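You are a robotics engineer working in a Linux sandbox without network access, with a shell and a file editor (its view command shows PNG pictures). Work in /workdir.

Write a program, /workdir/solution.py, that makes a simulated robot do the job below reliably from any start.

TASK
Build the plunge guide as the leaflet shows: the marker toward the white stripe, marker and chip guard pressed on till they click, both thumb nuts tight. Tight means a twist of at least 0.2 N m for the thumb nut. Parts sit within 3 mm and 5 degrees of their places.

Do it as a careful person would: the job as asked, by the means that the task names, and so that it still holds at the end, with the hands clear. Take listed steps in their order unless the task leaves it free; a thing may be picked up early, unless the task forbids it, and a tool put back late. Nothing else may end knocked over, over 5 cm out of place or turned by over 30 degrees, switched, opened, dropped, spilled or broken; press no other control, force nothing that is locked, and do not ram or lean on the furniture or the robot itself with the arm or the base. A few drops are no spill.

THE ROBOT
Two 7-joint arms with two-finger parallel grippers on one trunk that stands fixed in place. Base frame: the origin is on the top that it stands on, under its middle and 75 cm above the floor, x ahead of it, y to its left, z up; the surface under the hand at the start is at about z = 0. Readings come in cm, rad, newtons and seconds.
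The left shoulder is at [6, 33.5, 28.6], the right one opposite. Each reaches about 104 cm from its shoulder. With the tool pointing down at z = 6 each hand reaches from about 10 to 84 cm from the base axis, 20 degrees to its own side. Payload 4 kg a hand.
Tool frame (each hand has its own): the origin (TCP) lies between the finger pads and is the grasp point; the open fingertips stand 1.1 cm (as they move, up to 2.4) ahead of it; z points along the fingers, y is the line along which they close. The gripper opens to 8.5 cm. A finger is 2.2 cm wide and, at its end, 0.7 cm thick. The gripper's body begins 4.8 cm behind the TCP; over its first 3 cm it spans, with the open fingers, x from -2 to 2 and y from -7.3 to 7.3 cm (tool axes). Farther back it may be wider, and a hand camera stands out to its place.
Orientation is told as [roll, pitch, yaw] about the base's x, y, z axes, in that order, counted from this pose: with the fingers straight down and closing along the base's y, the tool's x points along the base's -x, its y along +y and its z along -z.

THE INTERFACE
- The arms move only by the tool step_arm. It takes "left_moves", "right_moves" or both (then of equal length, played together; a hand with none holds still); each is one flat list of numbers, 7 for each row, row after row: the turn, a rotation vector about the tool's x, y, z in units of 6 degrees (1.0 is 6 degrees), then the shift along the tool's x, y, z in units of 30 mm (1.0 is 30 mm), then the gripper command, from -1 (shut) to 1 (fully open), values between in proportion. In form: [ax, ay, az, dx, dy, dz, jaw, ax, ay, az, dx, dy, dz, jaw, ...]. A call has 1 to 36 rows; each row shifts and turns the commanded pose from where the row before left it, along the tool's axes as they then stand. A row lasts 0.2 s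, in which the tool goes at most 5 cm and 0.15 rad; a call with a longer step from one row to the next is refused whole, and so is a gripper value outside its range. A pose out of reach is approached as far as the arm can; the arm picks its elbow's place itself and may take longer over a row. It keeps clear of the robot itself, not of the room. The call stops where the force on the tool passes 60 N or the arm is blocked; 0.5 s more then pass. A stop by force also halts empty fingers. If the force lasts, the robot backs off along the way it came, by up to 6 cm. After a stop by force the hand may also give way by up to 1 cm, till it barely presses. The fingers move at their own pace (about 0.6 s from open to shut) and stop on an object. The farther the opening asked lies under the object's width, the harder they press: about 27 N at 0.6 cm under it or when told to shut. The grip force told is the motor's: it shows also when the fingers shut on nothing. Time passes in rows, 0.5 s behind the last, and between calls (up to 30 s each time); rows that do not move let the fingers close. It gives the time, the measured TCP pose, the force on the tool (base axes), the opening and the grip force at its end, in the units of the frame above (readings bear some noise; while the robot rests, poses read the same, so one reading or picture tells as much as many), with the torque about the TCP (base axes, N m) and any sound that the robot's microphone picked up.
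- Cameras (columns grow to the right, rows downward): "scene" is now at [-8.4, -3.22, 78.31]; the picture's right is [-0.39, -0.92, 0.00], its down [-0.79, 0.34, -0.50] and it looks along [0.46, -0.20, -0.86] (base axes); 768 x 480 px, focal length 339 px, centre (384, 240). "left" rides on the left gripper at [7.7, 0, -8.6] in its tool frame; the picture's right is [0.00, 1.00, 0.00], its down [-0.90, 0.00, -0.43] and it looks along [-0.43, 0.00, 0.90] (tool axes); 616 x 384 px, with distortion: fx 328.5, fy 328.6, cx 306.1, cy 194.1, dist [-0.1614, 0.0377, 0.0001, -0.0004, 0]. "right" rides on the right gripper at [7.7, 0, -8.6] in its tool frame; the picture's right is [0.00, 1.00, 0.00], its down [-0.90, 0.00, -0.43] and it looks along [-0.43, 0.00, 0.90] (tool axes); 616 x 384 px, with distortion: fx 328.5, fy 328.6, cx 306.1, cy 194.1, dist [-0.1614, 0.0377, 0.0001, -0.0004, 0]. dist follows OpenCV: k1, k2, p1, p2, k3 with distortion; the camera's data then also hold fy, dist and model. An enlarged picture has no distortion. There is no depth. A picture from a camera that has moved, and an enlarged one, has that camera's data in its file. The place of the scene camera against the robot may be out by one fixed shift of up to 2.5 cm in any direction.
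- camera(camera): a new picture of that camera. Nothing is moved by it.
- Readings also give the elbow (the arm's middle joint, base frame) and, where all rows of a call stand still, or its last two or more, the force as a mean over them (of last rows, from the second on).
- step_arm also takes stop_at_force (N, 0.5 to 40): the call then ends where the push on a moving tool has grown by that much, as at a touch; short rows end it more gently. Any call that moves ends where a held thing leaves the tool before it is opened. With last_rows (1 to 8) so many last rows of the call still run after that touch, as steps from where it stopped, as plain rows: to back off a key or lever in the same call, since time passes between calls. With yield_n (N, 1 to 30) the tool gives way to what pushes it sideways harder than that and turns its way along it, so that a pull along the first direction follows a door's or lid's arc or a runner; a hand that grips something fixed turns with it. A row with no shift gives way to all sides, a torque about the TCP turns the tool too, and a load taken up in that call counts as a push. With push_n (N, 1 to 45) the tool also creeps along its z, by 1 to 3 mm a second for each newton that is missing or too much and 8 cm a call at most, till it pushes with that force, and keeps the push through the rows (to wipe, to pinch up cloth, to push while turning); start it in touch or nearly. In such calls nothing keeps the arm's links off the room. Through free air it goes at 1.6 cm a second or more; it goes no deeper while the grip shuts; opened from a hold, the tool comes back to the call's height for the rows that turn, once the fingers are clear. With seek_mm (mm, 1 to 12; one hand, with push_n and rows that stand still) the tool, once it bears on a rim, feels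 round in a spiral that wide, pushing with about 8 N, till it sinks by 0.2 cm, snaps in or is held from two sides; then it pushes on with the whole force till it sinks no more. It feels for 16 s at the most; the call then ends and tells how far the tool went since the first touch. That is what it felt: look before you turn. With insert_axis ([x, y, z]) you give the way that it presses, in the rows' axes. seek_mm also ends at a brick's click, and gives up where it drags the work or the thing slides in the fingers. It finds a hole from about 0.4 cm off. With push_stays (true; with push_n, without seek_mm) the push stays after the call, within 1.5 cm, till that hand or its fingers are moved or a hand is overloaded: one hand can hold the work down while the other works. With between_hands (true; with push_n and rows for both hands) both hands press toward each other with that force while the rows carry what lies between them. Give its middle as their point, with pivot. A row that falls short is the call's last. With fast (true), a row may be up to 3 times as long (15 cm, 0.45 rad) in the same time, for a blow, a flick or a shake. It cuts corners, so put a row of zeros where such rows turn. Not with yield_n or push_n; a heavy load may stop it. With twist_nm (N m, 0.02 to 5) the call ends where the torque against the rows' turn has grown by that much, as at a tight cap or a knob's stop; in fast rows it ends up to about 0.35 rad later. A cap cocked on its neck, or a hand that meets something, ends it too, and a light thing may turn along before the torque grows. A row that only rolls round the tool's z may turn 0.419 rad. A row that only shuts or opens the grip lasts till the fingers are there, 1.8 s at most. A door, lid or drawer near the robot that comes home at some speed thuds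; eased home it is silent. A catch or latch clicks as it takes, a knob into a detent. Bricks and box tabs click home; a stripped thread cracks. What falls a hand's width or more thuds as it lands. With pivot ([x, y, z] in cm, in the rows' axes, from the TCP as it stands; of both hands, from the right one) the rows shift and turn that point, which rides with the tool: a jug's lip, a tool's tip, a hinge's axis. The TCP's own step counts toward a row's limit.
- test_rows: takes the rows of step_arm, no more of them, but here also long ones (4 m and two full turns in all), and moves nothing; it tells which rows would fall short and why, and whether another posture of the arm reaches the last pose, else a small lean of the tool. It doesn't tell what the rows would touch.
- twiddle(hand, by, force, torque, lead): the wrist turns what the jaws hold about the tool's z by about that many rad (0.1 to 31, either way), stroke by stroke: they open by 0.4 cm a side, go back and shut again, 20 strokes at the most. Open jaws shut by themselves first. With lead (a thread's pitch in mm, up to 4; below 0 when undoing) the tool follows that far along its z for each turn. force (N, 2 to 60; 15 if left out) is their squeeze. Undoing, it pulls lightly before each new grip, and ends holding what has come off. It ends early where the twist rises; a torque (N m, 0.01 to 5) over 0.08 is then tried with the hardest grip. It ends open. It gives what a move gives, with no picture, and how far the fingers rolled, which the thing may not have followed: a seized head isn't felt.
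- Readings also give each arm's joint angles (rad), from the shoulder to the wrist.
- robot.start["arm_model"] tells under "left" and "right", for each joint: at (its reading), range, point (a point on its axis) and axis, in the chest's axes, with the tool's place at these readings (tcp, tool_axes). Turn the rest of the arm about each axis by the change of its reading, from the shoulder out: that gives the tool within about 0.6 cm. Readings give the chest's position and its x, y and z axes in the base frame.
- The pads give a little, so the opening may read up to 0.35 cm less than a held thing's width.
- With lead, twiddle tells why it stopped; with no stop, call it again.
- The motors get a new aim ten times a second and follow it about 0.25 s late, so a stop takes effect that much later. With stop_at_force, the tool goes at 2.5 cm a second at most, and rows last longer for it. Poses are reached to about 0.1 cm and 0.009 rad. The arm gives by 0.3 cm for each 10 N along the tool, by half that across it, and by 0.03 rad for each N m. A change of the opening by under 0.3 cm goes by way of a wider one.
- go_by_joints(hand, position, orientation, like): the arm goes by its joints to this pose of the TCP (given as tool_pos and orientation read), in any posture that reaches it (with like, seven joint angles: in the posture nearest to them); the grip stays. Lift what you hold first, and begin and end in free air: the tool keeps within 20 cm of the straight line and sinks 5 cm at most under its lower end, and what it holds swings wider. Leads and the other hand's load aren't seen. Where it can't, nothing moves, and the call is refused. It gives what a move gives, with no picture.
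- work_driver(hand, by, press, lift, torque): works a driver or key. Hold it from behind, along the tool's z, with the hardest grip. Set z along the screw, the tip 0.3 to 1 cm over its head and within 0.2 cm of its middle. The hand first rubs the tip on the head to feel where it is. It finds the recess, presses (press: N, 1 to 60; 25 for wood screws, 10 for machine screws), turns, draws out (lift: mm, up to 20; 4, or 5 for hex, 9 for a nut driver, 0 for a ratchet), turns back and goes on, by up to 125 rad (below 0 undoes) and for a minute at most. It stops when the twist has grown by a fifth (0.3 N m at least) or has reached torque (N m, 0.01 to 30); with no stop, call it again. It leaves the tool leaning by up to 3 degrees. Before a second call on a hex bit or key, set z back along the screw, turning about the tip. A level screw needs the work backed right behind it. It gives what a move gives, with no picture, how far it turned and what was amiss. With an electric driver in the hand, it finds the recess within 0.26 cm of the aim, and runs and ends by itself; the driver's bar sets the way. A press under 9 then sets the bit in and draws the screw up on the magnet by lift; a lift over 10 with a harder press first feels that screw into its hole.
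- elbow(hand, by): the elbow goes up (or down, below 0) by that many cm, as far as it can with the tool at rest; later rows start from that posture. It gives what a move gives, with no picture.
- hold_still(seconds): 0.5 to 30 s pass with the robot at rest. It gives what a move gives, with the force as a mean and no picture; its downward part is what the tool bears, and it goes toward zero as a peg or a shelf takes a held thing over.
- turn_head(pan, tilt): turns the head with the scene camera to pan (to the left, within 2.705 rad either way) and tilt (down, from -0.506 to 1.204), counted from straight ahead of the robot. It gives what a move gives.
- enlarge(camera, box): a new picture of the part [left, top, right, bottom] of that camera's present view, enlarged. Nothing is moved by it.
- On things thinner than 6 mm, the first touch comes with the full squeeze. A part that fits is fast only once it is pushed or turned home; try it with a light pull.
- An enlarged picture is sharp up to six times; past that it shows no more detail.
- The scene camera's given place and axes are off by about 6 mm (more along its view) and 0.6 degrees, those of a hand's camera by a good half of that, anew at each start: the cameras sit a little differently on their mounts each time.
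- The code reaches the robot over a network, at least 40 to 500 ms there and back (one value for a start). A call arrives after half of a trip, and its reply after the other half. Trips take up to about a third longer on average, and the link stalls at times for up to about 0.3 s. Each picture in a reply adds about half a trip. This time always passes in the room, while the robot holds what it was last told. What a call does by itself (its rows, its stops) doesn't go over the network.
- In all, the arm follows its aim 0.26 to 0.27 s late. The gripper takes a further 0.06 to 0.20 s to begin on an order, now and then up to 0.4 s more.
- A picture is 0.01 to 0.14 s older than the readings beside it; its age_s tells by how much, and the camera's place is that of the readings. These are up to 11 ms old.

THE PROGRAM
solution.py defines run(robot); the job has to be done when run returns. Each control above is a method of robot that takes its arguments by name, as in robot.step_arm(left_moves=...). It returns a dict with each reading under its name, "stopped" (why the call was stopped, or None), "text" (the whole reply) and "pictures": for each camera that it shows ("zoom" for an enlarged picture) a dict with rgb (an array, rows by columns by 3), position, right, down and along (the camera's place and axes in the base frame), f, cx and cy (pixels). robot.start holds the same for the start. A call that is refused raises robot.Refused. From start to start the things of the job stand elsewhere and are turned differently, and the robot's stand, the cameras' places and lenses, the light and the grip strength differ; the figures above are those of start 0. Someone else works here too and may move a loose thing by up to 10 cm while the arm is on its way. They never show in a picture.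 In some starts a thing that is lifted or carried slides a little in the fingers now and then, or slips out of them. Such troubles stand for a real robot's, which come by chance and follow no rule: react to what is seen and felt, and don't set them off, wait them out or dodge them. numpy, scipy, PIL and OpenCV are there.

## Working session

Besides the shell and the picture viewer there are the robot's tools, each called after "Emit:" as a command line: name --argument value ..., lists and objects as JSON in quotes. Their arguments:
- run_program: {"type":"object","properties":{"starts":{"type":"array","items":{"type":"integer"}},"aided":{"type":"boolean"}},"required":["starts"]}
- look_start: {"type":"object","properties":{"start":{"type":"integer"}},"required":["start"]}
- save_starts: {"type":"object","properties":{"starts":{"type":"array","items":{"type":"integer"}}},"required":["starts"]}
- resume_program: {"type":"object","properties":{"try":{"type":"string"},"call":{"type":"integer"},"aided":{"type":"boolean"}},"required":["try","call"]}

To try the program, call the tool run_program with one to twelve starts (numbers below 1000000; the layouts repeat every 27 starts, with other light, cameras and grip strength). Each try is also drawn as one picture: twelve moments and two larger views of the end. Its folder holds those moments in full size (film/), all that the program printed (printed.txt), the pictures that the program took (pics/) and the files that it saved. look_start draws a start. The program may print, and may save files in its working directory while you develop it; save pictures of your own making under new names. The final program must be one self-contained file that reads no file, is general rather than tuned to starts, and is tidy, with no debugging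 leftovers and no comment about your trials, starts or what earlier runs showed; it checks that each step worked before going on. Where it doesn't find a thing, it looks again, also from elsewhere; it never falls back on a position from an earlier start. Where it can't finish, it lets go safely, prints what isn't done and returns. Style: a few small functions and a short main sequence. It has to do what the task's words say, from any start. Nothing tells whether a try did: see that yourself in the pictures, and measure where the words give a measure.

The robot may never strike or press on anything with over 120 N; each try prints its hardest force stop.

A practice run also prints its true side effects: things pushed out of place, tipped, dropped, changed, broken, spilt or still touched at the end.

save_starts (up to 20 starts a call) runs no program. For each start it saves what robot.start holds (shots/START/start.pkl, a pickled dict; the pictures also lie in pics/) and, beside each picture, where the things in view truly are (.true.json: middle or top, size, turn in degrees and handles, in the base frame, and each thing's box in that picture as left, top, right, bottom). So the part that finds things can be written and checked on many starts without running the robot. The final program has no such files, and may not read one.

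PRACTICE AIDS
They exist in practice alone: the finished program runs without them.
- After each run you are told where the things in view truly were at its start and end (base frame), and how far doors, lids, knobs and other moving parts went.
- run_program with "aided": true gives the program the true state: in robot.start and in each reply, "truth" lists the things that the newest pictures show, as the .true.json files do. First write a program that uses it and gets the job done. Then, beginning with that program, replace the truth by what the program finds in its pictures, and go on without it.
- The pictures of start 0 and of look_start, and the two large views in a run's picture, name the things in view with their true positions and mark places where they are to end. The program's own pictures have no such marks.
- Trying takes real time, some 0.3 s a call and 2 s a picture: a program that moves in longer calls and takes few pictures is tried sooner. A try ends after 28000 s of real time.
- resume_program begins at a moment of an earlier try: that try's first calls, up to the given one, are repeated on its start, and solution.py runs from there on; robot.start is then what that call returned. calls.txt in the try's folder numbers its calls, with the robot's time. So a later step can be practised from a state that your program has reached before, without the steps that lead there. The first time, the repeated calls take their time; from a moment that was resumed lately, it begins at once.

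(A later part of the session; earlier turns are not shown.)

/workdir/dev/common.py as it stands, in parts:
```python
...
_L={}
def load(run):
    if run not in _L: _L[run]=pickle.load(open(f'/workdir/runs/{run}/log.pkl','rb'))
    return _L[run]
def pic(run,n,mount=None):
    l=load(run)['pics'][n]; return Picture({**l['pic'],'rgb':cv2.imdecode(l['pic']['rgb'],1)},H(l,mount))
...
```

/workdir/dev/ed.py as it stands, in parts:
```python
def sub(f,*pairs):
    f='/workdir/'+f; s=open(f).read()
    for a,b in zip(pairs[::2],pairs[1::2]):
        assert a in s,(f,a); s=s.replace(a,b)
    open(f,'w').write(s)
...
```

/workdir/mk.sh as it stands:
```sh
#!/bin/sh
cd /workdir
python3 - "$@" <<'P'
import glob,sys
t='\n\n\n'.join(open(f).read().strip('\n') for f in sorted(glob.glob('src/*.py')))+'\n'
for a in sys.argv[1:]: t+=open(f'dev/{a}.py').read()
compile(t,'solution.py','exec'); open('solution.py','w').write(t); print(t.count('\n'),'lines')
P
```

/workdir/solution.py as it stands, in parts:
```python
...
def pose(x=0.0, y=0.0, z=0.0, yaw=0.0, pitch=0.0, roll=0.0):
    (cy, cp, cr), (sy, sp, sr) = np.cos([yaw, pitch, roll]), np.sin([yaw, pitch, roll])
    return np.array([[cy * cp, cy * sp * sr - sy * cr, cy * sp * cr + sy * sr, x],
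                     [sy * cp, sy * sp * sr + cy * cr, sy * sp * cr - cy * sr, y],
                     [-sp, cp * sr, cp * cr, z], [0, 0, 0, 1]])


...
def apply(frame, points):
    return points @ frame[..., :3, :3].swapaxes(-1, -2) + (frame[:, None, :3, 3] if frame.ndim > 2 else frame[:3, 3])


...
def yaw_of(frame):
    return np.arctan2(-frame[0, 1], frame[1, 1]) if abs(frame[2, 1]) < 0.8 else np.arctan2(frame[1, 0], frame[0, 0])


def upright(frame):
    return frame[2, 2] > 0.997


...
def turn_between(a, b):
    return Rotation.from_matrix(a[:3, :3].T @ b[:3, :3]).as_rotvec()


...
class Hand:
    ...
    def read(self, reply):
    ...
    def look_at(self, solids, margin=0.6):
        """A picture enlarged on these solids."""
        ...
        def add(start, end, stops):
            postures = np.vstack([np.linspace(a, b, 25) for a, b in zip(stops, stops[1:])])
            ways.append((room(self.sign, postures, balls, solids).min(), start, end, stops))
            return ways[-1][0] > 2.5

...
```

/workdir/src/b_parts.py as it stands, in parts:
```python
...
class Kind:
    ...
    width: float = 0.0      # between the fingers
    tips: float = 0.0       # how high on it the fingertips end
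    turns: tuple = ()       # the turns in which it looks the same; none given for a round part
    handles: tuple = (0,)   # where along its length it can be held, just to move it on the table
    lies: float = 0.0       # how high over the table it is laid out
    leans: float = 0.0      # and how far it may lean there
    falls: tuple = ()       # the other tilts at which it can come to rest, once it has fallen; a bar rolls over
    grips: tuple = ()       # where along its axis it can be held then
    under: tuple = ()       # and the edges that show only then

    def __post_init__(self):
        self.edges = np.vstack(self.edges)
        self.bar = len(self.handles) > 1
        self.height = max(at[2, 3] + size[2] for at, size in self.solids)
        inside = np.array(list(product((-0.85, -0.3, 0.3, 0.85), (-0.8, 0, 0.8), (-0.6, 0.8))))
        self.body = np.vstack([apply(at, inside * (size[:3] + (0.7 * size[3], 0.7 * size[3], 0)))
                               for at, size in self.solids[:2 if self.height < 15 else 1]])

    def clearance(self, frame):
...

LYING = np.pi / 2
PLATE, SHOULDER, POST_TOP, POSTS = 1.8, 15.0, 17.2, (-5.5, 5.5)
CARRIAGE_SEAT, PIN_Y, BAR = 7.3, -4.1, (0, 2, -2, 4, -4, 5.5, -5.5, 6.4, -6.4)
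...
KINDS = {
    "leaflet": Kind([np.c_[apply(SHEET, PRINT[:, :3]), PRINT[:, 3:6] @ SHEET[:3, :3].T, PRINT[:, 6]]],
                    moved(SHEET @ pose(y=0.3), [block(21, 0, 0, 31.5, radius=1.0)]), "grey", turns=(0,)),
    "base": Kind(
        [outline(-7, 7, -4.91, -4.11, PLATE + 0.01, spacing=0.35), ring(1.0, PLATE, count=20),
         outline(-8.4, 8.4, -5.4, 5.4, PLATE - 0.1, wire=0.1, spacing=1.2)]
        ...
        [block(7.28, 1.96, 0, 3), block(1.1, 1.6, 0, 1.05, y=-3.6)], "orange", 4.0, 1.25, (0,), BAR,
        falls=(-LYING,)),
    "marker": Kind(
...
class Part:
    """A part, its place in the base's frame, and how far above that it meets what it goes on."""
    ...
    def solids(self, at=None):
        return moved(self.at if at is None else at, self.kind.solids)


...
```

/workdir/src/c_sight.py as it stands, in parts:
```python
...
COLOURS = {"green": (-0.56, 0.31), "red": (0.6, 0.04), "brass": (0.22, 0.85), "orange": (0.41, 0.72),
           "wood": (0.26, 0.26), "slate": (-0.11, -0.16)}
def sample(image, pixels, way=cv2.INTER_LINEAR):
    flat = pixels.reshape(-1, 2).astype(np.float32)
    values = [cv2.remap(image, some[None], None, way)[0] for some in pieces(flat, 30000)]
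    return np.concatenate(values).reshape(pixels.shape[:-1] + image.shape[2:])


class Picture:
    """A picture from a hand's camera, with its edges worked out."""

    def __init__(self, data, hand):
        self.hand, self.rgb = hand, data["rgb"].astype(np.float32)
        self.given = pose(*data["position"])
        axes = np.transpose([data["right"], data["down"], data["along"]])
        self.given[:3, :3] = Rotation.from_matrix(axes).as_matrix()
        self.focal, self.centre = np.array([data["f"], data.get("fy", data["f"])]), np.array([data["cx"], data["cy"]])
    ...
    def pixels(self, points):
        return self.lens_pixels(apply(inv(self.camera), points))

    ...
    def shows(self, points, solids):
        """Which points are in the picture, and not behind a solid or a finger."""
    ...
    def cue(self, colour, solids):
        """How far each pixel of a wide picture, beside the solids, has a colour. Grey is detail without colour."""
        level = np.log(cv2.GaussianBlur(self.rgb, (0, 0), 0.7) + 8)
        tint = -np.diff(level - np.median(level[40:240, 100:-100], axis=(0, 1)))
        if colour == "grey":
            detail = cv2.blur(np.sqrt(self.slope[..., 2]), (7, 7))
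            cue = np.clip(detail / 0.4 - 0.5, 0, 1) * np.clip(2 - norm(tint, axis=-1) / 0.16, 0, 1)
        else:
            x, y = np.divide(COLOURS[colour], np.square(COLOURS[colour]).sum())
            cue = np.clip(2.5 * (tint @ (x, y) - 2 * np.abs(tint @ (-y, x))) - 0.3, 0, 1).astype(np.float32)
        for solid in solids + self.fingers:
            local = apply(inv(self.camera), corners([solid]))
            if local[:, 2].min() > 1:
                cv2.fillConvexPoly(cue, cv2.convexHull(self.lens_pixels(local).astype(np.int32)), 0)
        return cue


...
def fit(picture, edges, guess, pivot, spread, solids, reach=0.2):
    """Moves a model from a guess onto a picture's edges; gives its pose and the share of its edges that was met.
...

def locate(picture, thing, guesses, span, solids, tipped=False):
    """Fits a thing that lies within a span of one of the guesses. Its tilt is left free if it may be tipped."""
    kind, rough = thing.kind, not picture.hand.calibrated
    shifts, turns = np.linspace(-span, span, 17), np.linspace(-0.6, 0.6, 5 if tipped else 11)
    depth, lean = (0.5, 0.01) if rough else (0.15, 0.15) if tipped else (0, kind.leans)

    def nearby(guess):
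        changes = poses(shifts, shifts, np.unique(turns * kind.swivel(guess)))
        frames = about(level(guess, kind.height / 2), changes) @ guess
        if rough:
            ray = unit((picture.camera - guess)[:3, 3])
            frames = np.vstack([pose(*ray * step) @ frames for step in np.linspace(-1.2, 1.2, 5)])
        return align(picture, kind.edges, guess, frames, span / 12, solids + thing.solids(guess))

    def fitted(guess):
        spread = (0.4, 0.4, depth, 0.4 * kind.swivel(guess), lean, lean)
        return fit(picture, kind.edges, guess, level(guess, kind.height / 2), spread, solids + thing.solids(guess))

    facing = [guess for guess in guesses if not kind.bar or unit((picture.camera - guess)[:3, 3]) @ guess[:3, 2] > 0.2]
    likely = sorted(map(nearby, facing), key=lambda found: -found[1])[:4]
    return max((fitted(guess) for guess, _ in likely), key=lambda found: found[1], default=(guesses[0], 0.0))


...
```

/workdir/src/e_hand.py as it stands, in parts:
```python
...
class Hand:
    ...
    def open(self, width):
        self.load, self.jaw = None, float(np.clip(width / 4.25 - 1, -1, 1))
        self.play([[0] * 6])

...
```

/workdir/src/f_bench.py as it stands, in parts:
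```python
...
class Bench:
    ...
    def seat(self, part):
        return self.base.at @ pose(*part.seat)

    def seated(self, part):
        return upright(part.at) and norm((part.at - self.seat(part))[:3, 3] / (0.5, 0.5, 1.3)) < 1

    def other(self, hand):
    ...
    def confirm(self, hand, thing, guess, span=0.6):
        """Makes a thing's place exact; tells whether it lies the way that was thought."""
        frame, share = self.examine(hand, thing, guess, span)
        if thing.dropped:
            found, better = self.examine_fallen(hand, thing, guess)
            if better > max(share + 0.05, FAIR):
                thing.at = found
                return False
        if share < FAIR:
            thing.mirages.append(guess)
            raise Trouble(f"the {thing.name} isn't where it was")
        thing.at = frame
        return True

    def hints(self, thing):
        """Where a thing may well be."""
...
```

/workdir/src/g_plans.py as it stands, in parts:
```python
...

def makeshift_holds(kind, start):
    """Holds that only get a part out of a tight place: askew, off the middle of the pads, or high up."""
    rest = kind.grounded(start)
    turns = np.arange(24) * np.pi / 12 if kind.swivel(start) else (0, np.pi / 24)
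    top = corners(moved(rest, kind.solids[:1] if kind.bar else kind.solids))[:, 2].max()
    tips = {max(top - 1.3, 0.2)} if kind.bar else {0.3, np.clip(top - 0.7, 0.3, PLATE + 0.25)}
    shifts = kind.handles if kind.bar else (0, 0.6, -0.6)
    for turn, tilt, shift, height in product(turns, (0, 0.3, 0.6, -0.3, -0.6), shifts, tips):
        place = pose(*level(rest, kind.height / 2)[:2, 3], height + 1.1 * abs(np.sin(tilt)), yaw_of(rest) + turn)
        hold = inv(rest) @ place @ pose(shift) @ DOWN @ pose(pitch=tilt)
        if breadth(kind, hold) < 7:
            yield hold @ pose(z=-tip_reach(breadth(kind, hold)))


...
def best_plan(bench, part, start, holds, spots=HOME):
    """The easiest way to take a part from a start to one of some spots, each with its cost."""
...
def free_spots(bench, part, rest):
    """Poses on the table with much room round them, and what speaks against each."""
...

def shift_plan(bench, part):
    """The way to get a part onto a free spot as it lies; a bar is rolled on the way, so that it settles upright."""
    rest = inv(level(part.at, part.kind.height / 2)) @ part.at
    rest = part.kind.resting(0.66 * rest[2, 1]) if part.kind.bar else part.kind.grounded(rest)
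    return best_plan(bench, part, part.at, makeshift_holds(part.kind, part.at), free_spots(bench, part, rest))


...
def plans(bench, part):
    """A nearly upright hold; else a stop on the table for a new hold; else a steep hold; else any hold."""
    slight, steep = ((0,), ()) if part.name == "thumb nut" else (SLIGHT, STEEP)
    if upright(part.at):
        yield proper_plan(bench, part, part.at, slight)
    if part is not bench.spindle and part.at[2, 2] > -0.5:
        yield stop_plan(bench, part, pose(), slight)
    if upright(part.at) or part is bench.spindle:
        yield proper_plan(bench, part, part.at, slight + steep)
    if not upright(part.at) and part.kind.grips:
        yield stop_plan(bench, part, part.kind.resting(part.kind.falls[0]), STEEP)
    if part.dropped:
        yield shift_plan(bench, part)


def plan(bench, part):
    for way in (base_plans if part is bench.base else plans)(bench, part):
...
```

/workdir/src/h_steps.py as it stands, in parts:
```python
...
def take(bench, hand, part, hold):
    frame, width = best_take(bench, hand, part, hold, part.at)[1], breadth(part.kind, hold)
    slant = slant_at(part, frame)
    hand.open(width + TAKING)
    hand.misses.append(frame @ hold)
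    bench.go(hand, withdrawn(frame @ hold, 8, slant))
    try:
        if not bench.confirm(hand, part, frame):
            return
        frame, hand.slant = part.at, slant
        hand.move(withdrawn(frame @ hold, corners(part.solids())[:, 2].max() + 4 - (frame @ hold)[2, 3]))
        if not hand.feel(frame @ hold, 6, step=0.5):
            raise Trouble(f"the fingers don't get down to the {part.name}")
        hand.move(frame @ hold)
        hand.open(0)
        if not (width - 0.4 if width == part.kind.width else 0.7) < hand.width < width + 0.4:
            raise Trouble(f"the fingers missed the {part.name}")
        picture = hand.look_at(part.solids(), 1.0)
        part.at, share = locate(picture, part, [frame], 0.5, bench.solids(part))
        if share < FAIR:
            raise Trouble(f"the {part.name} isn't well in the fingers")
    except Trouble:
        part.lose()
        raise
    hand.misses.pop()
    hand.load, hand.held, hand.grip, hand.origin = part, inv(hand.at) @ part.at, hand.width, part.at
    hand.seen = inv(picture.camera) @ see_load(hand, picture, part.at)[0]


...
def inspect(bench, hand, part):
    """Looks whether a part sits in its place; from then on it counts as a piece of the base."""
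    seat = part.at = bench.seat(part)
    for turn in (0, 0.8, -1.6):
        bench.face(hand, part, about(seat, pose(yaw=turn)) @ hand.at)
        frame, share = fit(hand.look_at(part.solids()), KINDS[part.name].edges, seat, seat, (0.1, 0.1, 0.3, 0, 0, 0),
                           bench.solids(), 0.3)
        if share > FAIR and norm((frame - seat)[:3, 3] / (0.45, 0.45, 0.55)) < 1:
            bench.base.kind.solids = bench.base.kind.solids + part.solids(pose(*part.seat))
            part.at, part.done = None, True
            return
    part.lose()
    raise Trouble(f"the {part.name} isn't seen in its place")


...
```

```bash
cd /workdir && cat src/a_geometry.py src/d_body.py; cat dev/common.py dev/wrap.py dev/drop.py dev/quick.py dev/plans.py
```

```text
"""Builds the plunge guide of the leaflet.

Lengths are in cm, poses are 4 x 4 matrices in the base frame. Every part is
found by fitting a model of its edges to the hand cameras' pictures.
"""
from contextlib import suppress
from copy import copy
from dataclasses import dataclass, replace
from itertools import chain, product

import cv2
import numpy as np
from numpy.linalg import inv, norm
from scipy.linalg import eigvalsh
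from scipy.optimize import least_squares
from scipy.spatial.transform import Rotation


class Trouble(Exception):
    """A step didn't work."""


class Refusal(Trouble):
    """The robot refused a call."""


# ---------------------------------------------------------------- geometry

def pose(x=0.0, y=0.0, z=0.0, yaw=0.0, pitch=0.0, roll=0.0):
    (cy, cp, cr), (sy, sp, sr) = np.cos([yaw, pitch, roll]), np.sin([yaw, pitch, roll])
    return np.array([[cy * cp, cy * sp * sr - sy * cr, cy * sp * cr + sy * sr, x],
                     [sy * cp, sy * sp * sr + cy * cr, sy * sp * cr - cy * sr, y],
                     [-sp, cp * sr, cp * cr, z], [0, 0, 0, 1]])


def poses(xs, ys, yaws=(0,)):
    """Level poses on a grid."""
    frames = np.tile([pose(yaw=yaw) for yaw in yaws], (len(xs), len(ys), 1, 1, 1))
    frames[..., 0, 3], frames[..., 1, 3] = np.reshape(xs, (-1, 1, 1)), np.reshape(ys, (-1, 1))
    return frames.reshape(-1, 4, 4)


def apply(frame, points):
    return points @ frame[..., :3, :3].swapaxes(-1, -2) + (frame[:, None, :3, 3] if frame.ndim > 2 else frame[:3, 3])


def raised(frame, by):
    return pose(z=by) @ frame


def yaw_of(frame):
    return np.arctan2(-frame[0, 1], frame[1, 1]) if abs(frame[2, 1]) < 0.8 else np.arctan2(frame[1, 0], frame[0, 0])


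def upright(frame):
    return frame[2, 2] > 0.997


def level(frame, height):
    """A level frame, turned like another, at the point so high on its axis."""
    return pose(*apply(frame, (0, 0, height)), yaw_of(frame))


def about(pivot, change):
    return pivot @ change @ inv(pivot)


def turn_between(a, b):
    return Rotation.from_matrix(a[:3, :3].T @ b[:3, :3]).as_rotvec()


def apart(a, b):
    return norm(a[:3, 3] - b[:3, 3])


def unit(v):
    return v / np.maximum(norm(v, axis=-1, keepdims=True), 1e-9)


def pieces(items, size):
    return [items[first:first + size] for first in range(0, len(items), size)]


def block(hx, hy, z0, z1, x=0.0, y=0.0, radius=0.0):
    """An upright solid: a frame at its middle, its half sizes and the radius laid round them."""
    return pose(x, y, (z0 + z1) / 2), np.array([hx, hy, (z1 - z0) / 2, radius])


def drum(radius, z0, z1, x=0.0, y=0.0):
    return block(0, 0, z0, z1, x, y, radius)


def rod(a, b, radius):
    d = np.subtract(b, a)
    frame = pose(*a, yaw=np.arctan2(d[1], d[0]), pitch=np.arctan2(np.hypot(d[0], d[1]), d[2]))
    return moved(frame, [drum(radius, 0, norm(d))])[0]


def moved(frame, solids):
    return [(frame @ at, size) for at, size in solids]


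def corners(solids):
    """Points round the upper and the lower rim of each solid."""
    a = np.arange(0.5, 12) * np.pi / 6
    around = np.array([(x, y, z) for x, y in zip(np.cos(a), np.sin(a)) for z in (-1, 1)]) / np.cos(a[0])
    return np.vstack([apply(at, np.sign(around) * size[:3] + around * (size[3], size[3], 0)) for at, size in solids])


def distances(points, solids):
    """How far each point lies outside each solid."""
    frames, sizes = (np.array(column) for column in zip(*solids))
    local = np.abs((points - frames[:, None, :3, 3]) @ frames[:, :3, :3]) - sizes[:, None, :3]
    flat = norm(np.maximum(local[..., :2], 0), axis=-1) + np.minimum(local[..., :2].max(-1), 0)
    both = np.stack([flat - sizes[:, 3:], local[..., 2]], -1)
    return norm(np.maximum(both, 0), axis=-1) + np.minimum(both.max(-1), 0)


# An edge model has a row for each point: place, direction and the signed radius
# of a round surface about it, whose outline is what the camera sees (0 for a sharp edge).

def ring(radius, z, x=0.0, y=0.0, wire=0.0, count=36):
    a = np.linspace(0, 2 * np.pi, count, endpoint=False)
    c, s, o = np.cos(a), np.sin(a), np.ones(count)
    return np.c_[x + radius * c, y + radius * s, z * o, -s, c, 0 * o, wire * o]


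def line(a, b, count=12, wire=0.0):
    d = np.subtract(b, a)
    places = a + (np.arange(count)[:, None] + 0.5) / count * d
    return np.c_[places, np.tile(unit(d), (count, 1)), np.full(count, wire)]


def flanks(radius, z0, z1, x=0.0, y=0.0, count=6):
    return np.vstack([line((x, y, z0), (x, y, z1), count, wire) for wire in (radius, -radius)])


def outline(x0, x1, y0, y1, z, wire=0.0, spacing=0.6):
    ends = np.array([(x0, y0, z), (x1, y0, z), (x1, y1, z), (x0, y1, z)])
    return np.vstack([line(a, b, max(4, int(norm(b - a) / spacing)), -wire)
                      for a, b in zip(ends, np.roll(ends, -1, 0))])


# ---------------------------------------------------------------- the robot's body

UPPER_ARM, FOREARM, WRIST = 42.08, 31.43, 30.95
JOINT_LIMITS = np.array([2.8, 2.1, 2.8, 2.49, 2.8, 1.99, 2.75])
DOWN = pose(pitch=np.pi)
CLEAR = 3.4     # this far over its hold, the fingers are clear of a part
CAMERA = np.array([[0, -0.903, -0.43, 7.7], [1, 0, 0, 0], [0, -0.43, 0.903, -8.6], [0, 0, 0, 1]])
MAST = [drum(5.2, 0, 9), block(10, 2.8, 8, 12, x=-1), rod((0, 0, 9), (-16, 0, 72), 2.3), drum(10, 70, 90, x=-15)]
FEET = [drum(radius, z0, z1, 6, y) for y in (33, -33) for radius, z0, z1 in ((4.8, 0, 16), (6, 16, 34))]
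TABLE = [block(300, 300, -9, 0)]
WALLS = [block(10, 300, 0, 200, x=58), block(300, 10, 0, 200, y=70)]    # from the middle of the job


def shoulder(sign):
    return np.array([6.0, 33.0 * sign, 28.58])


def joints_for(sign, tool):
    """The elbow-up posture (swing, lift, elbow and three wrist angles) for a tool pose, or None."""
    w = apply(tool, (0, 0, -WRIST)) - shoulder(sign)
    bend = (w @ w - UPPER_ARM ** 2 - FOREARM ** 2) / (2 * UPPER_ARM * FOREARM)
    if abs(bend) > 0.97:
        return None
    swing, elbow = np.arctan2(w[1], w[0]), np.arccos(bend)
    lift = np.arctan2(np.hypot(w[0], w[1]), w[2]) - np.arctan2(FOREARM * np.sin(elbow), UPPER_ARM + FOREARM * bend)
    m = pose(yaw=swing, pitch=lift + elbow)[:3, :3].T @ tool[:3, :3] * (-1, -1, 1)
    q = np.array([swing, lift, 0, elbow, np.arctan2(m[1, 2], m[0, 2]), np.arccos(np.clip(m[2, 2], -1, 1)),
                  np.arctan2(m[2, 1], -m[2, 0])])
    return q if np.all(np.abs(q) < JOINT_LIMITS) else None


def arm_frames(sign, q):
    """The elbow's, the wrist's and the tool's frame in a posture."""
    elbow = pose(*shoulder(sign), q[0], q[1]) @ pose(z=UPPER_ARM, yaw=q[2], pitch=q[3])
    wrist = elbow @ pose(z=FOREARM, yaw=q[4], pitch=q[5])
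    return elbow, wrist, wrist @ pose(z=WRIST, yaw=q[6] + np.pi)


def tip_reach(opening):
    """How far the fingertips stand ahead of the tool's origin."""
    return min(2.4, np.sqrt(5.75 ** 2 - (opening / 2 - 0.55) ** 2) - 3.3)


def withdrawn(tool, by, slant=(0, 0)):
    """A tool pose lifted along the pads till the fingers are clear of a part, and from there at a slant."""
    along = -tool[2, 1] * tool[:2, 1] / max(1 - tool[2, 1] ** 2, 0.1)
    return pose(*along * min(by, CLEAR) + np.multiply(slant, max(by - CLEAR, 0)), by) @ tool


def overhang(kind, hold):
    """How far along a bar its middle lies from the pads. Held off its middle, it may swing down."""
    return -apply(hold, (0, 0, tip_reach(kind.width) - 0.9))[0] * kind.bar


def hand_balls(opening):
    """The hand as balls (x, y, z, radius) in the tool's frame."""
    tip, half = tip_reach(opening), opening / 2
    finger = [(x, half + r, tip - back, r) for x in (-0.7, 0, 0.7)
              for back, r in ((0.4, 0.4), (1.1, 0.45), (2, 0.55), (3, 0.6))]
    finger += [(x, *np.add((half + 1.3, tip - 4.7), t * np.array([4.2 + 0.2 * half - half, -3.3 - tip])), 1.25)
               for x in (-0.7, 0.7) for t in (0, 0.33, 0.66, 1)]
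    finger += [(0, 2, -6.8, 2), (0, 3.5, -8.3, 2), (-4.3, 0.6, -9.4, 1.25), (-4.3, 0.6, -11, 1.25),
               (5.3, 2.8, -17.8, 2.4)]
    middle = [(0, 0, -6.8, 2), (8.2, 0, -9.8, 1.9), (6, 0, -11, 1), (5.5, 0, -17.8, 2.4), (0, 0, -12, 4.1)]
    middle += [(0, 0, -back, 4.4 + back / 60) for back in (15, 19, 23, 27, 31)]
    return np.vstack([finger, np.multiply(finger, (1, -1, 1, 1)), middle])


def arm_balls(sign, q, balls):
    """The hand's balls, the forearm and the top of the upper arm in the base frame."""
    elbow, wrist, tool = arm_frames(sign, q)
    links = np.vstack([np.linspace(wrist[:3, 3], elbow[:3, 3], 7), np.linspace(elbow[:3, 3], shoulder(sign), 7)[1:4]])
    return np.vstack([np.c_[apply(tool, balls[:, :3]), balls[:, 3]], np.c_[links, np.full(len(links), 5.5)]])


def arm_solids(sign, q, margin=0):
    elbow, wrist, tool = (frame[:3, 3] for frame in arm_frames(sign, q))
    return [rod(shoulder(sign), elbow, 6), rod(elbow, wrist, 6), rod(wrist, tool, 6 + margin),
            rod((wrist + tool) / 2, tool, 10 + margin)]


def room(sign, postures, balls, solids):
    """The least room between the arm in these postures and each solid."""
    body = np.vstack([arm_balls(sign, q, balls) for q in postures])
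    return (distances(body[:, :3], solids) - body[:, 3]).min(1)


def strain(sign, tools, balls, solids):
    """How awkward these tool poses are for an arm; endless where it can't take them."""
    postures = [joints_for(sign, tool) for tool in tools]
    if any(q is None for q in postures) or np.abs(np.diff(postures, axis=0)).max(initial=0) > 1.5:
        return np.inf
    gaps, q = room(sign, postures, balls, solids), np.abs(postures).max(0)
    if gaps.min() < 0.1:
        return np.inf
    return np.sum(np.maximum(1.6 - gaps, 0) ** 2) + 0.03 * q[6] ** 2 + 3 * np.maximum(q - JOINT_LIMITS + 0.3, 0).sum()


def finger_solids(opening):
    tip, half = tip_reach(opening), opening / 2
    return [solid for sign in (1, -1) for solid in (block(1.15, 0.4, tip - 3.8, tip + 0.05, y=sign * (half + 0.4)),
                                                    block(1.4, 0.8, tip - 6, tip - 2, y=sign * (half + 0.9)),
                                                    rod((0, sign * (half + 1), tip - 5), (0, sign * 5.5, -7), 1.7))]
import sys,time,pickle,glob,os,json
sys.path.insert(0,'/workdir'); sys.path.insert(0,'/workdir/dev')
from mont import mont
for f in sorted(glob.glob('/workdir/src/*.py')): exec(compile(open(f).read().replace('self.edges = np.vstack','self.groups = self.edges; self.edges = np.vstack'),f,'exec'))
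NM={'plunge guide base':'base','green spring':'spring','guide carriage':'carriage','flanged bearing':'bearing','drill spindle':'spindle','guide bridge':'bridge','tracking marker':'marker','spindle stand':'stand'}
def tpose(t):
    n=NM.get(t['name'],t['name']); T=pose(*t['centre'][:2],t['foot_top_z'][0],np.radians(t['yaw']))
    return n,(T@pose(y=1.6) if n=='carriage' else T)
def world(L):
    d={}
    for l in L:
        for t in l['truth'] or []: d[(t['name'],tuple(np.round(t['centre'])))]=t
    return [tpose(t) for t in d.values()]
def bgr(rgb): return cv2.cvtColor(rgb,cv2.COLOR_RGB2BGR)
np.set_printoptions(precision=3,suppress=True,linewidth=160)
class H:
    def __init__(s,l,mount=None): s.at=l['at']; s.width=l['width']; s.mount=l['mount'] if mount is None else mount; s.side=l['side']; s.calibrated=True
_L={}
def load(run):
    if run not in _L: _L[run]=pickle.load(open(f'/workdir/runs/{run}/log.pkl','rb'))
    return _L[run]
def pic(run,n,mount=None):
    l=load(run)['pics'][n]; return Picture({**l['pic'],'rgb':cv2.imdecode(l['pic']['rgb'],1)},H(l,mount))
def overlay(p,edges=None,T=None,solids=None,k=1.,label="",guess=None):
    im=cv2.resize(bgr(np.clip(255*(p.rgb/255)**.7,0,255).astype('u1')),None,fx=k,fy=k,interpolation=cv2.INTER_CUBIC)
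    if edges is not None:
        e=p.shown(edges,T if guess is None else guess,solids)
        for u in p.trace(e,T)[0]: cv2.circle(im,tuple(int(v) for v in np.round(((u+.5)*k-.5)*8)),9,(0,255,255) ,-1,cv2.LINE_AA,3)
    cv2.putText(im,label,(4,16),0,.55,(255,0,255),2); return im
def showfit(run,i,k=1.,refit=False):
    f=load(run)['fits'][i]; p=pic(run,f['pics'][0],f['mount']); e=f.get('edges',KINDS[f['name']].edges); T,sh=f['T'],f['share']
    if refit: T,sh=fit(p,e,f['guess'],f['pivot'],f['spread'],f['solids'],*f['a'],**f['k'])
    return overlay(p,e,T,f['solids'],k,f"{run[-3:]}#{i} {f['name']} {sh:.2f}",f["guess"])


# ======== development wrapper
import pickle, time, traceback, sys
_log = open('log.txt', 'w'); _D = dict(pics=[], fits=[], calls=[]); _truth = {}; _t0 = time.time(); _now = [0, 0]
np.set_printoptions(precision=3, suppress=True, linewidth=200)
def note(*a): print(f'[{_now[0]} {_now[1]:.0f}s]', *a, file=_log, flush=True)
_NM = {'plunge guide base':'base','green spring':'spring','guide carriage':'carriage','flanged bearing':'bearing','drill spindle':'spindle','guide bridge':'bridge','tracking marker':'marker','spindle stand':'stand'}
class _Robot:
    def __init__(s, r): s.r = r; s.start = r.start; s.Refused = r.Refused
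    def __getattr__(s, name):
        def call(**kw):
            _now[0] += 1
            try: r = getattr(s.r, name)(**kw)
            except s.Refused as e: note('REFUSED', name, e); _now[0] -= 1; raise
            _now[1] = r.get('time_s', _now[1])
            if r.get('pictures'): _truth['now'] = r.get('truth')
            _D['calls'].append((name, {k: (len(v) // 7 if k.endswith('moves') else v) for k, v in kw.items()}, {k: v for k, v in r.items() if k != 'pictures'}))
            odd = [l for l in r['text'].split('\n') if not l.startswith(('left_', 'right_', 'time_s', 'chest', 'head pan', 'left joints', 'right joints', 'truth'))]
            if name not in ('camera', 'enlarge') and (r.get('stopped') or odd): note('  >', name, ' | '.join(odd).replace('the force on the tool changed by as much as was asked', 'F')[:400])
            return r
        return call
_init = Picture.__init__
def _pinit(s, data, hand):
    _init(s, data, hand); s.n = len(_D['pics']); s.truth = _truth.get('now')
    _D['pics'].append(dict(pic={**data, 'rgb': cv2.imencode('.png', data['rgb'])[1]}, side=hand.side, at=hand.at, width=hand.width, mount=hand.mount, truth=s.truth, call=_now[0]))
Picture.__init__ = _pinit
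_fit = fit
def fit(picture, edges, guess, pivot, spread, solids, *a, **k):
    pictures = [picture]; T, share = _fit(picture, edges, guess, pivot, spread, solids, *a, **k)
    name = next((n for n, kind in KINDS.items() if np.array_equal(kind.edges, edges[:len(kind.edges)])), '?'); err = ''
    c = [t for t in pictures[0].truth or [] if _NM.get(t['name'], t['name']) == name]
    if c:
        mid = apply(T, np.array((0, -1.6 * (name == 'carriage'), {"spring": 2.75}.get(name, KINDS[name].height / 2))))
        t = min(c, key=lambda t: norm(t['centre'] - mid)); err = f"true-off {(mid - t['centre']).round(2)} tilt {t['tilt']}"
        if KINDS[name].turns: err += f" yaw {(np.degrees(yaw_of(T)) - t['yaw'] + 180) % 360 - 180:.1f}"
    d = inv(guess) @ T
    note(f"  fit#{len(_D['fits'])} {name} {pictures[0].hand.side[0]} {share:.2f} at {T[:3,3].round(2)} p{np.degrees(np.arccos(np.clip(T[2,2],-1,1))):.0f} d {d[:3,3].round(2)} {np.degrees(turn_between(guess,T)).round(1)}", err)
    _D['fits'].append(dict(name=name, pics=[p.n for p in pictures], mount=pictures[0].hand.mount, guess=guess, pivot=pivot, edges=edges, spread=spread, solids=solids, a=a, k=k, T=T, share=share))
    return T, share
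def _traced(owner, name, show=lambda *a, r=None: ''):
    f = owner[name] if isinstance(owner, dict) else getattr(owner, name)
    def g(*a, **k):
        label = ' '.join([name] + [x.name if isinstance(x, Part) else x.side for x in a if isinstance(x, (Part, Hand))])
        t = time.process_time()
        try: r = f(*a, **k)
        except Trouble as e: note(label, 'TROUBLE', e); raise
        note(label, 'done', show(*a, r=r), f'cpu {time.process_time()-t:.1f}'); return r
    owner.__setitem__(name, g) if isinstance(owner, dict) else setattr(owner, name, g)
_traced(Bench, 'calibrate', lambda b, h, r: (h.mount[:3, 3].round(2), turn_between(pose(), h.mount).round(4)))
_traced(Bench, 'find_parts')
for _n in ('take', 'put', 'set_down', 'inspect'): _traced(globals(), _n, lambda b, h, *a, r: f'w {h.width} q {h.joints.round(1)}')
for _n in ('lower', 'click_on', 'screw_on'): _traced(globals(), _n, lambda h, seat, *a, r: f'{r} off {(h.at @ h.held - seat)[:3, 3].round(2)} {a}')
_traced(Hand, 'press', lambda h, f, *a, r: f'{f} z {h.at[2, 3]:.2f}')
_traced(globals(), 'plan', lambda *a, r: f'{r.hand.side} {np.degrees(np.arccos(-r.hold[2, 2])):.0f} cost {r.cost:.1f} via {r.spot if r.spot is None else r.spot[:3, 3]}')
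FASTENING.update({k: globals()[v.__name__] for k, v in FASTENING.items()})
_review = review_hold
def review_hold(h):
    old = h.held; _review(h)
    if h.held is not old: note('SLID', (inv(old) @ h.held)[:3, 3].round(2), np.degrees(turn_between(old, h.held)).round(1))
_release = release
def release(b): note('RELEASE', sys.exc_info()[1]); _release(b)
_run = run
def run(robot):
    try: _run(_Robot(robot))
    except Exception: note(traceback.format_exc()); print(traceback.format_exc()[-300:])
    finally: note('END real', round(time.time() - _t0), 'cpu', round(time.process_time())); pickle.dump(_D, open('log.pkl', 'wb'))


# practice only: lets each part fall once, to exercise the recovery
_dropped = set(); _bring = bring
def bring(bench, hand):
    part = hand.load; rng = np.random.default_rng([bench.parts.index(part), int(bench.hands[0].view.given[0, 3] * 1e3)])
    if part not in _dropped and rng.random() < _P.get(part.name, 0.3):
        _dropped.add(part); hand.rise()
        seat = best_put(bench, hand, part, inv(hand.held))[1]; f = rng.uniform(*_F) ** 2 / 0.6
        goal = pose(*(f * (seat - part.at))[:2, 3], rng.uniform(0, 10)) @ hand.at @ pose(pitch=rng.uniform(-0.6, 0.6))
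        for lift in (0, 6, 12):
            if strain(hand.sign, [raised(goal, lift)], hand.balls(), bench.obstacles(hand)) < 3: bench.go(hand, raised(goal, lift)); break
        note('DROP', part.name, part.at[:3, 3].round(1)); hand.jaw = 1.0; hand.play([[0] * 6]); hand.width = 0.0
        try: hand.check_load()
        finally: hand.width = 8.5
    _dropped.add(part)
    return _bring(bench, hand)
_P = {"thumb nut": 0.15, "marker": 0.15, "spindle": 0.4, "bridge": 0.5, "carriage": 0.5, "drill bush": 0.2, "chip guard": 0.2, "spring": 0.1}; _F = (0.0, 0.6)


class _Quick:
    def __init__(s, r): s.r = r
    def __getattr__(s, n): return getattr(s.r, n)
    def twiddle(s, **k): return {**s.r.twiddle(**{**k, 'by': 4}), 'stopped': 'torque asked for'}
_screw = FASTENING["thumb nut"]
def _short(hand, seat, drop):
    part, r = hand.load, hand.robot; hand.robot = _Quick(r)
    try: ok = _screw(hand, seat, drop)
    finally: hand.robot = r
    part.seat = (*part.seat[:2], SHOULDER + 1.2 + 0.65)
    return ok
FASTENING["thumb nut"] = _short
exec(open('/workdir/dev/common.py').read())
import json
class R_:
    def __init__(s,n): s.start=pickle.load(open(f'/workdir/shots/{n}/start.pkl','rb'))
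def layout(n):
    d={}
    for c in('scene','left','right'):
        for t in json.load(open(f'/workdir/shots/{n}/pics/000_{c}.true.json'))['things']: d[(t['name'],tuple(np.round(t['centre'])))]=t
    for r in glob.glob('/workdir/runs/*/log.pkl'):
        k=os.path.basename(os.path.dirname(r))
        if k[:3]=='008' and int(k.split('start')[1])%27==n:
            for l in load(k):
                for t in l['truth'] or []: d[(t['name'],tuple(np.round(t['centre'])))]=t
    return [tpose(t) for t in d.values()]
def bench_of(n):
    b=Bench(R_(n)); L=layout(n)
    for th in [b.base,b.leaflet,b.stand,*b.parts]:
        for i,(nm,T) in enumerate(L):
            if nm==th.name and (nm!='base' or 1): th.at=T; L.pop(i); break
    b.middle=b.base.at[:2,3]
    if cramped(b,b.base.at): w=plan(b,b.base); print('base',w.hand.side,w.cost,w.hold[:3,3],np.degrees(np.arccos(-w.hold[2,2])),w.spot[:2,3],np.degrees(yaw_of(w.spot))); b.base.at=w.spot
    return b
if __name__=='__main__':
  for n in map(int,sys.argv[1:]):
    b=bench_of(n); out=[]
    for p in b.parts:
        if p.at is None: out.append(p.name[:4]+':?')
        else:
            try:
                w=plan(b,p); o=f"{p.name[:4]}:{w.hand.side[0]}{np.degrees(np.arccos(-w.hold[2,2])):.0f}"
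                if w.spot is not None: w0=w; p.at=w.spot; w=plan(b,p); o+=f"@{w0.hold[0,3]:.0f}>{p.at[0,3]:.0f},{p.at[1,3]:.0f}>{w.hand.side[0]}{np.degrees(np.arccos(-w.hold[2,2])):.0f}"
                out.append(o+f"({w.cost:.1f})")
            except Trouble: out.append(p.name[:4]+':NONE')
        b.base.kind.solids=b.base.kind.solids+p.solids(pose(*p.seat)); p.at=None
    print(n,b.base.at[:2,3],*out)
```

```bash
cd /workdir && cat dev/ed.py; ls /tmp/tab.pkl; python3 - <<'E'
import pickle,numpy as np
np.set_printoptions(precision=2,suppress=True,linewidth=160)
rows=pickle.load(open('/tmp/tab.pkl','rb'))
u=np.array((.41,.72)); u/=np.linalg.norm(u); v=np.array((-u[1],u[0]))
T=np.vstack([r[3] for r in rows]); F=np.vstack([r[4] for r in rows])
for n,A in(('true',T),('false',F)):
    print(n,len(A),np.percentile(A@u,[1,5,25,50,75,95,99]),np.percentile(A@v,[1,5,25,50,75,95,99]))
print(F[F@u>0.5][:60].T)
for name,f in (('plain',lambda t:t@u>0.5),('hue1',lambda t:t@u-abs(t@v)>0.4),('hue2',lambda t:t@u-2*abs(t@v)>0.3)):
    d=np.array([((2*f(r[3])-1).sum()-(2*f(r[4])-1).sum())/20 for r in rows])
    print(name,np.sort(d)[:25],f(T).mean(),f(F).mean())
E
```

```text
def sub(f,*pairs):
    f='/workdir/'+f; s=open(f).read()
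    for a,b in zip(pairs[::2],pairs[1::2]):
        assert a in s,(f,a); s=s.replace(a,b)
    open(f,'w').write(s)
def between(f,a,b,new):
    f='/workdir/'+f; s=open(f).read(); i=s.index(a); j=s.index(b,i+1) if b else len(s); open(f,'w').write(s[:i]+new+s[j:])
/tmp/tab.pkl
true 1551 [0.19 0.49 0.81 1.03 1.17 1.39 1.53] [-0.14 -0.11 -0.06 -0.02  0.04  0.13  0.18]
false 1631 [-0.23 -0.17  0.12  0.17  0.21  0.28  0.97] [-0.12 -0.07 -0.02  0.01  0.03  0.07  0.31]
[[ 0.21  0.32  0.34  0.49  0.06  0.1   0.52  0.1   0.08  0.03 -0.12  0.15  0.34  0.19  0.2   0.22  0.2   0.32  0.22  0.31  0.18  0.2   0.21  0.21  0.19  0.31
   0.21  0.31  0.49]
 [ 0.46  1.18  1.26  0.87  0.94  1.    0.86  0.84  1.07  1.03  0.87  0.53  1.27  0.96  1.06  1.03  1.01  1.1   1.02  0.95  0.97  1.01  0.99  0.59  1.03  1.03
   1.06  1.19  0.75]]
plain [0.1  0.1  0.2  0.2  0.2  0.2  0.35 0.35 0.4  0.4  0.4  0.4  0.4  0.4  0.4  0.45 0.45 0.45 0.45 0.45 0.45 0.45 0.45 0.45 0.45] 0.9458413926499033 0.017780502759043533
hue1 [0.1  0.1  0.1  0.2  0.2  0.35 0.35 0.4  0.4  0.4  0.4  0.4  0.4  0.4  0.4  0.45 0.45 0.45 0.45 0.45 0.45 0.45 0.45 0.45 0.45] 0.9477756286266924 0.017780502759043533
hue2 [0.1  0.1  0.2  0.2  0.3  0.3  0.35 0.35 0.4  0.4  0.4  0.4  0.4  0.4  0.4  0.45 0.45 0.45 0.45 0.45 0.45 0.45 0.45 0.45 0.45] 0.9477756286266924 0.0134886572654813
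```

```bash
cd /workdir && python3 - <<'E'
import sys; sys.path.insert(0,'dev')
from ed import *
sub('src/c_sight.py',
'''            x, y = np.divide(COLOURS[colour], np.square(COLOURS[colour]).sum())
            cue = np.clip(2.5 * (tint @ (x, y) - 2 * np.abs(tint @ (-y, x))) - 0.3, 0, 1).astype(np.float32)
''','''            cue = np.clip(2.5 * likeness(tint, colour) - 0.3, 0, 1).astype(np.float32)
''',
'''class Picture:''','''def likeness(tint, colour):
    """How far tints go toward a colour: 1 for the colour itself, below 0 for other hues."""
    x, y = np.divide(COLOURS[colour], np.square(COLOURS[colour]).sum())
    return tint @ (x, y) - 2 * np.abs(tint @ (-y, x))


class Picture:''',
'''def locate(picture, thing, guesses''','''def backward(picture, thing, frame, solids):
    """Whether the colour of a part's tab shows on its other side rather than where a pose has it."""
    def tab_seen(at):
        points = apply(at, np.array(thing.kind.tab))
        tint = -np.diff(np.log(sample(picture.rgb, picture.pixels(points)) + 8))
        alike = np.sign(likeness(tint, thing.kind.colour) - 0.45)
        return np.mean(alike * picture.shows(points, solids + thing.solids(at)))

    return bool(thing.kind.tab) and frame[2, 2] > 0.75 and tab_seen(frame @ HALF_TURN) > tab_seen(frame) + 0.3


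def locate(picture, thing, guesses''',
'''    return max((fitted(guess) for guess, _ in likely), key=lambda found: found[1], default=(guesses[0], 0.0))
''','''    frame, share = max((fitted(guess) for guess, _ in likely), key=lambda found: found[1], default=(guesses[0], 0.0))
    return fitted(frame @ HALF_TURN) if backward(picture, thing, frame, solids) else (frame, share)
''')
sub('src/b_parts.py',
'''    under: tuple = ()       # and the edges that show only then
''','''    under: tuple = ()       # and the edges that show only then
    tab: tuple = ()         # points on a tab that tells which way round it stands
''',
'''        falls=(-LYING,)),''','''        falls=(-LYING,), tab=tuple(product((-0.6, 0.6), np.linspace(-4.8, -2.6, 5), [1.05]))),''',
'''LYING = np.pi / 2
''','''LYING, HALF_TURN = np.pi / 2, pose(yaw=np.pi)
''')
sub('src/f_bench.py',
'''        return upright(part.at) and norm((part.at - self.seat(part))[:3, 3] / (0.5, 0.5, 1.3)) < 1
''','''        off = inv(self.seat(part)) @ part.at
        return upright(off) and norm(off[:3, 3] / (0.5, 0.5, 1.3)) < 1 and (off[0, 0] > 0 or not part.kind.tab)
''',
'''        thing.at = frame
        return True

    def hints''','''        thing.at = frame
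        return norm(turn_between(guess, frame)) < 1

    def hints''')
sub('src/h_steps.py',
'''        frame, share = fit(hand.look_at(part.solids()), KINDS[part.name].edges, seat, seat, (0.1, 0.1, 0.3, 0, 0, 0),
                           bench.solids(), 0.3)
''','''        picture = hand.look_at(part.solids() + part.solids(seat @ HALF_TURN))
        if backward(picture, part, seat, bench.solids(part)):
            break
        frame, share = fit(picture, KINDS[part.name].edges, seat, seat, (0.1, 0.1, 0.3, 0, 0, 0), bench.solids(), 0.3)
''',
'''        if not (width - 0.4 if width == part.kind.width else 0.7) < hand.width < width + 0.4:''',
'''        if not (width - 0.4 if upright(frame) and width == part.kind.width else 0.7) < hand.width < width + 0.4:''')
sub('src/g_plans.py',
'''def makeshift_holds(kind, start):''','''def makeshift_holds(kind, start, shifts):''',
'''    shifts = kind.handles if kind.bar else (0, 0.6, -0.6)
''','',
'''def shift_plan(bench, part):''','''def shift_plan(bench, part, shifts):''',
'''    return best_plan(bench, part, part.at, makeshift_holds(part.kind, part.at), free_spots(bench, part, rest))''',
'''    return best_plan(bench, part, part.at, makeshift_holds(part.kind, part.at, shifts), free_spots(bench, part, rest))''',
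'''    if part.dropped:
        yield shift_plan(bench, part)
''','''    if part.dropped:
        yield shift_plan(bench, part, part.kind.handles)
    if part.dropped and not part.kind.bar:
        yield shift_plan(bench, part, (0.6, -0.6))
''')
E
./mk.sh; awk 'length>120' solution.py; python3 -m pyflakes solution.py 2>&1 | head
cat > /tmp/tab2.py <<'E'
exec(open('/workdir/dev/common.py').read())
part=Part('carriage'); n=0; bad=[]; miss=0
for run in [os.path.basename(r) for r in sorted(glob.glob('/workdir/runs/02[3589]_*'))]:
    if not os.path.exists(f'/workdir/runs/{run}/log.pkl'): continue
    L=load(run); seen=set()
    for i,f in enumerate(L['fits']):
        if f['name']=='carriage' and f['share']>0.62 and f['T'][2,2]>0.75 and f['pics'][0] not in seen:
            l=L['pics'][f['pics'][0]]; t=[t for t in l['truth'] or [] if t['name']=='guide carriage']
            if not t or t[0]['tilt']>40: continue
            T=f['T']; dy=(np.degrees(yaw_of(T))-t[0]['yaw']+180)%360-180
            if abs(dy)>90: T=T@pose(yaw=np.pi); dy=(dy+360)%360-180
            if abs(dy)>6 or norm(apply(T,np.array((0,-1.6,1.5)))-t[0]['centre'])>1.2: continue
            seen.add(f['pics'][0]); p=pic(run,f['pics'][0],f['mount']); oth=f['solids'][:-2] if tuple(f['spread'])!=(0.1,0.1,0.3,0,0,0) else f['solids']
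            oth=[s for s in oth if not np.allclose(s[1][:2],(1.1,1.6))]
            n+=1; ins=tuple(f['spread'])==(0.1,0.1,0.3,0,0,0)
            if backward(p,part,T,oth): bad.append((run,i,ins))
            if not backward(p,part,T@HALF_TURN,oth): print('undecided',run,i,ins,round(p.hand.width,1))
    _L.clear()
print(n,bad)
E
python3 /tmp/tab2.py
```

```text
1526 lines
python3.13: No module named pyflakes
undecided 025_start53 61 False 4.0
200 []
```

```bash
cd /workdir && head -3 /tmp/p6.txt; nproc; (seq 0 26 | xargs -P 4 -n 7 python3 dev/plans.py | sort -n > /tmp/p7.txt); diff <(sort -n /tmp/p6.txt) /tmp/p7.txt && echo same
```

```text
0 [27.4 -0.9] dril:r0(2.4) chip:r0(1.2) spri:l0(1.3) spri:r0(1.3) carr:l0(0.0) mark:l20(3.5) bear:r0(2.7) spin:l0(0.0) brid:l0(0.4) thum:l0(2.0) thum:l0(2.0)
1 [21.8  0.5] dril:r0(2.4) chip:r0(1.2) spri:r0(1.3) spri:r0(1.3) carr:l0(0.0) mark:l30@-1>18,-16>l0(0.6) bear:r10(5.5) spin:l0(0.7) brid:l10(1.5) thum:l0(2.0) thum:l0(2.0)
2 [23.5 -1.7] dril:r0(2.4) chip:r0(1.2) spri:r0(1.3) spri:r0(1.3) carr:l0(0.0) mark:l0(0.6) bear:r20(7.3) spin:l0(0.4) brid:l10(1.5) thum:l0(2.0) thum:l0(2.0)
2
same
```

```bash
cd /workdir && ./mk.sh wrap quick drop
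```

```text
1625 lines
```

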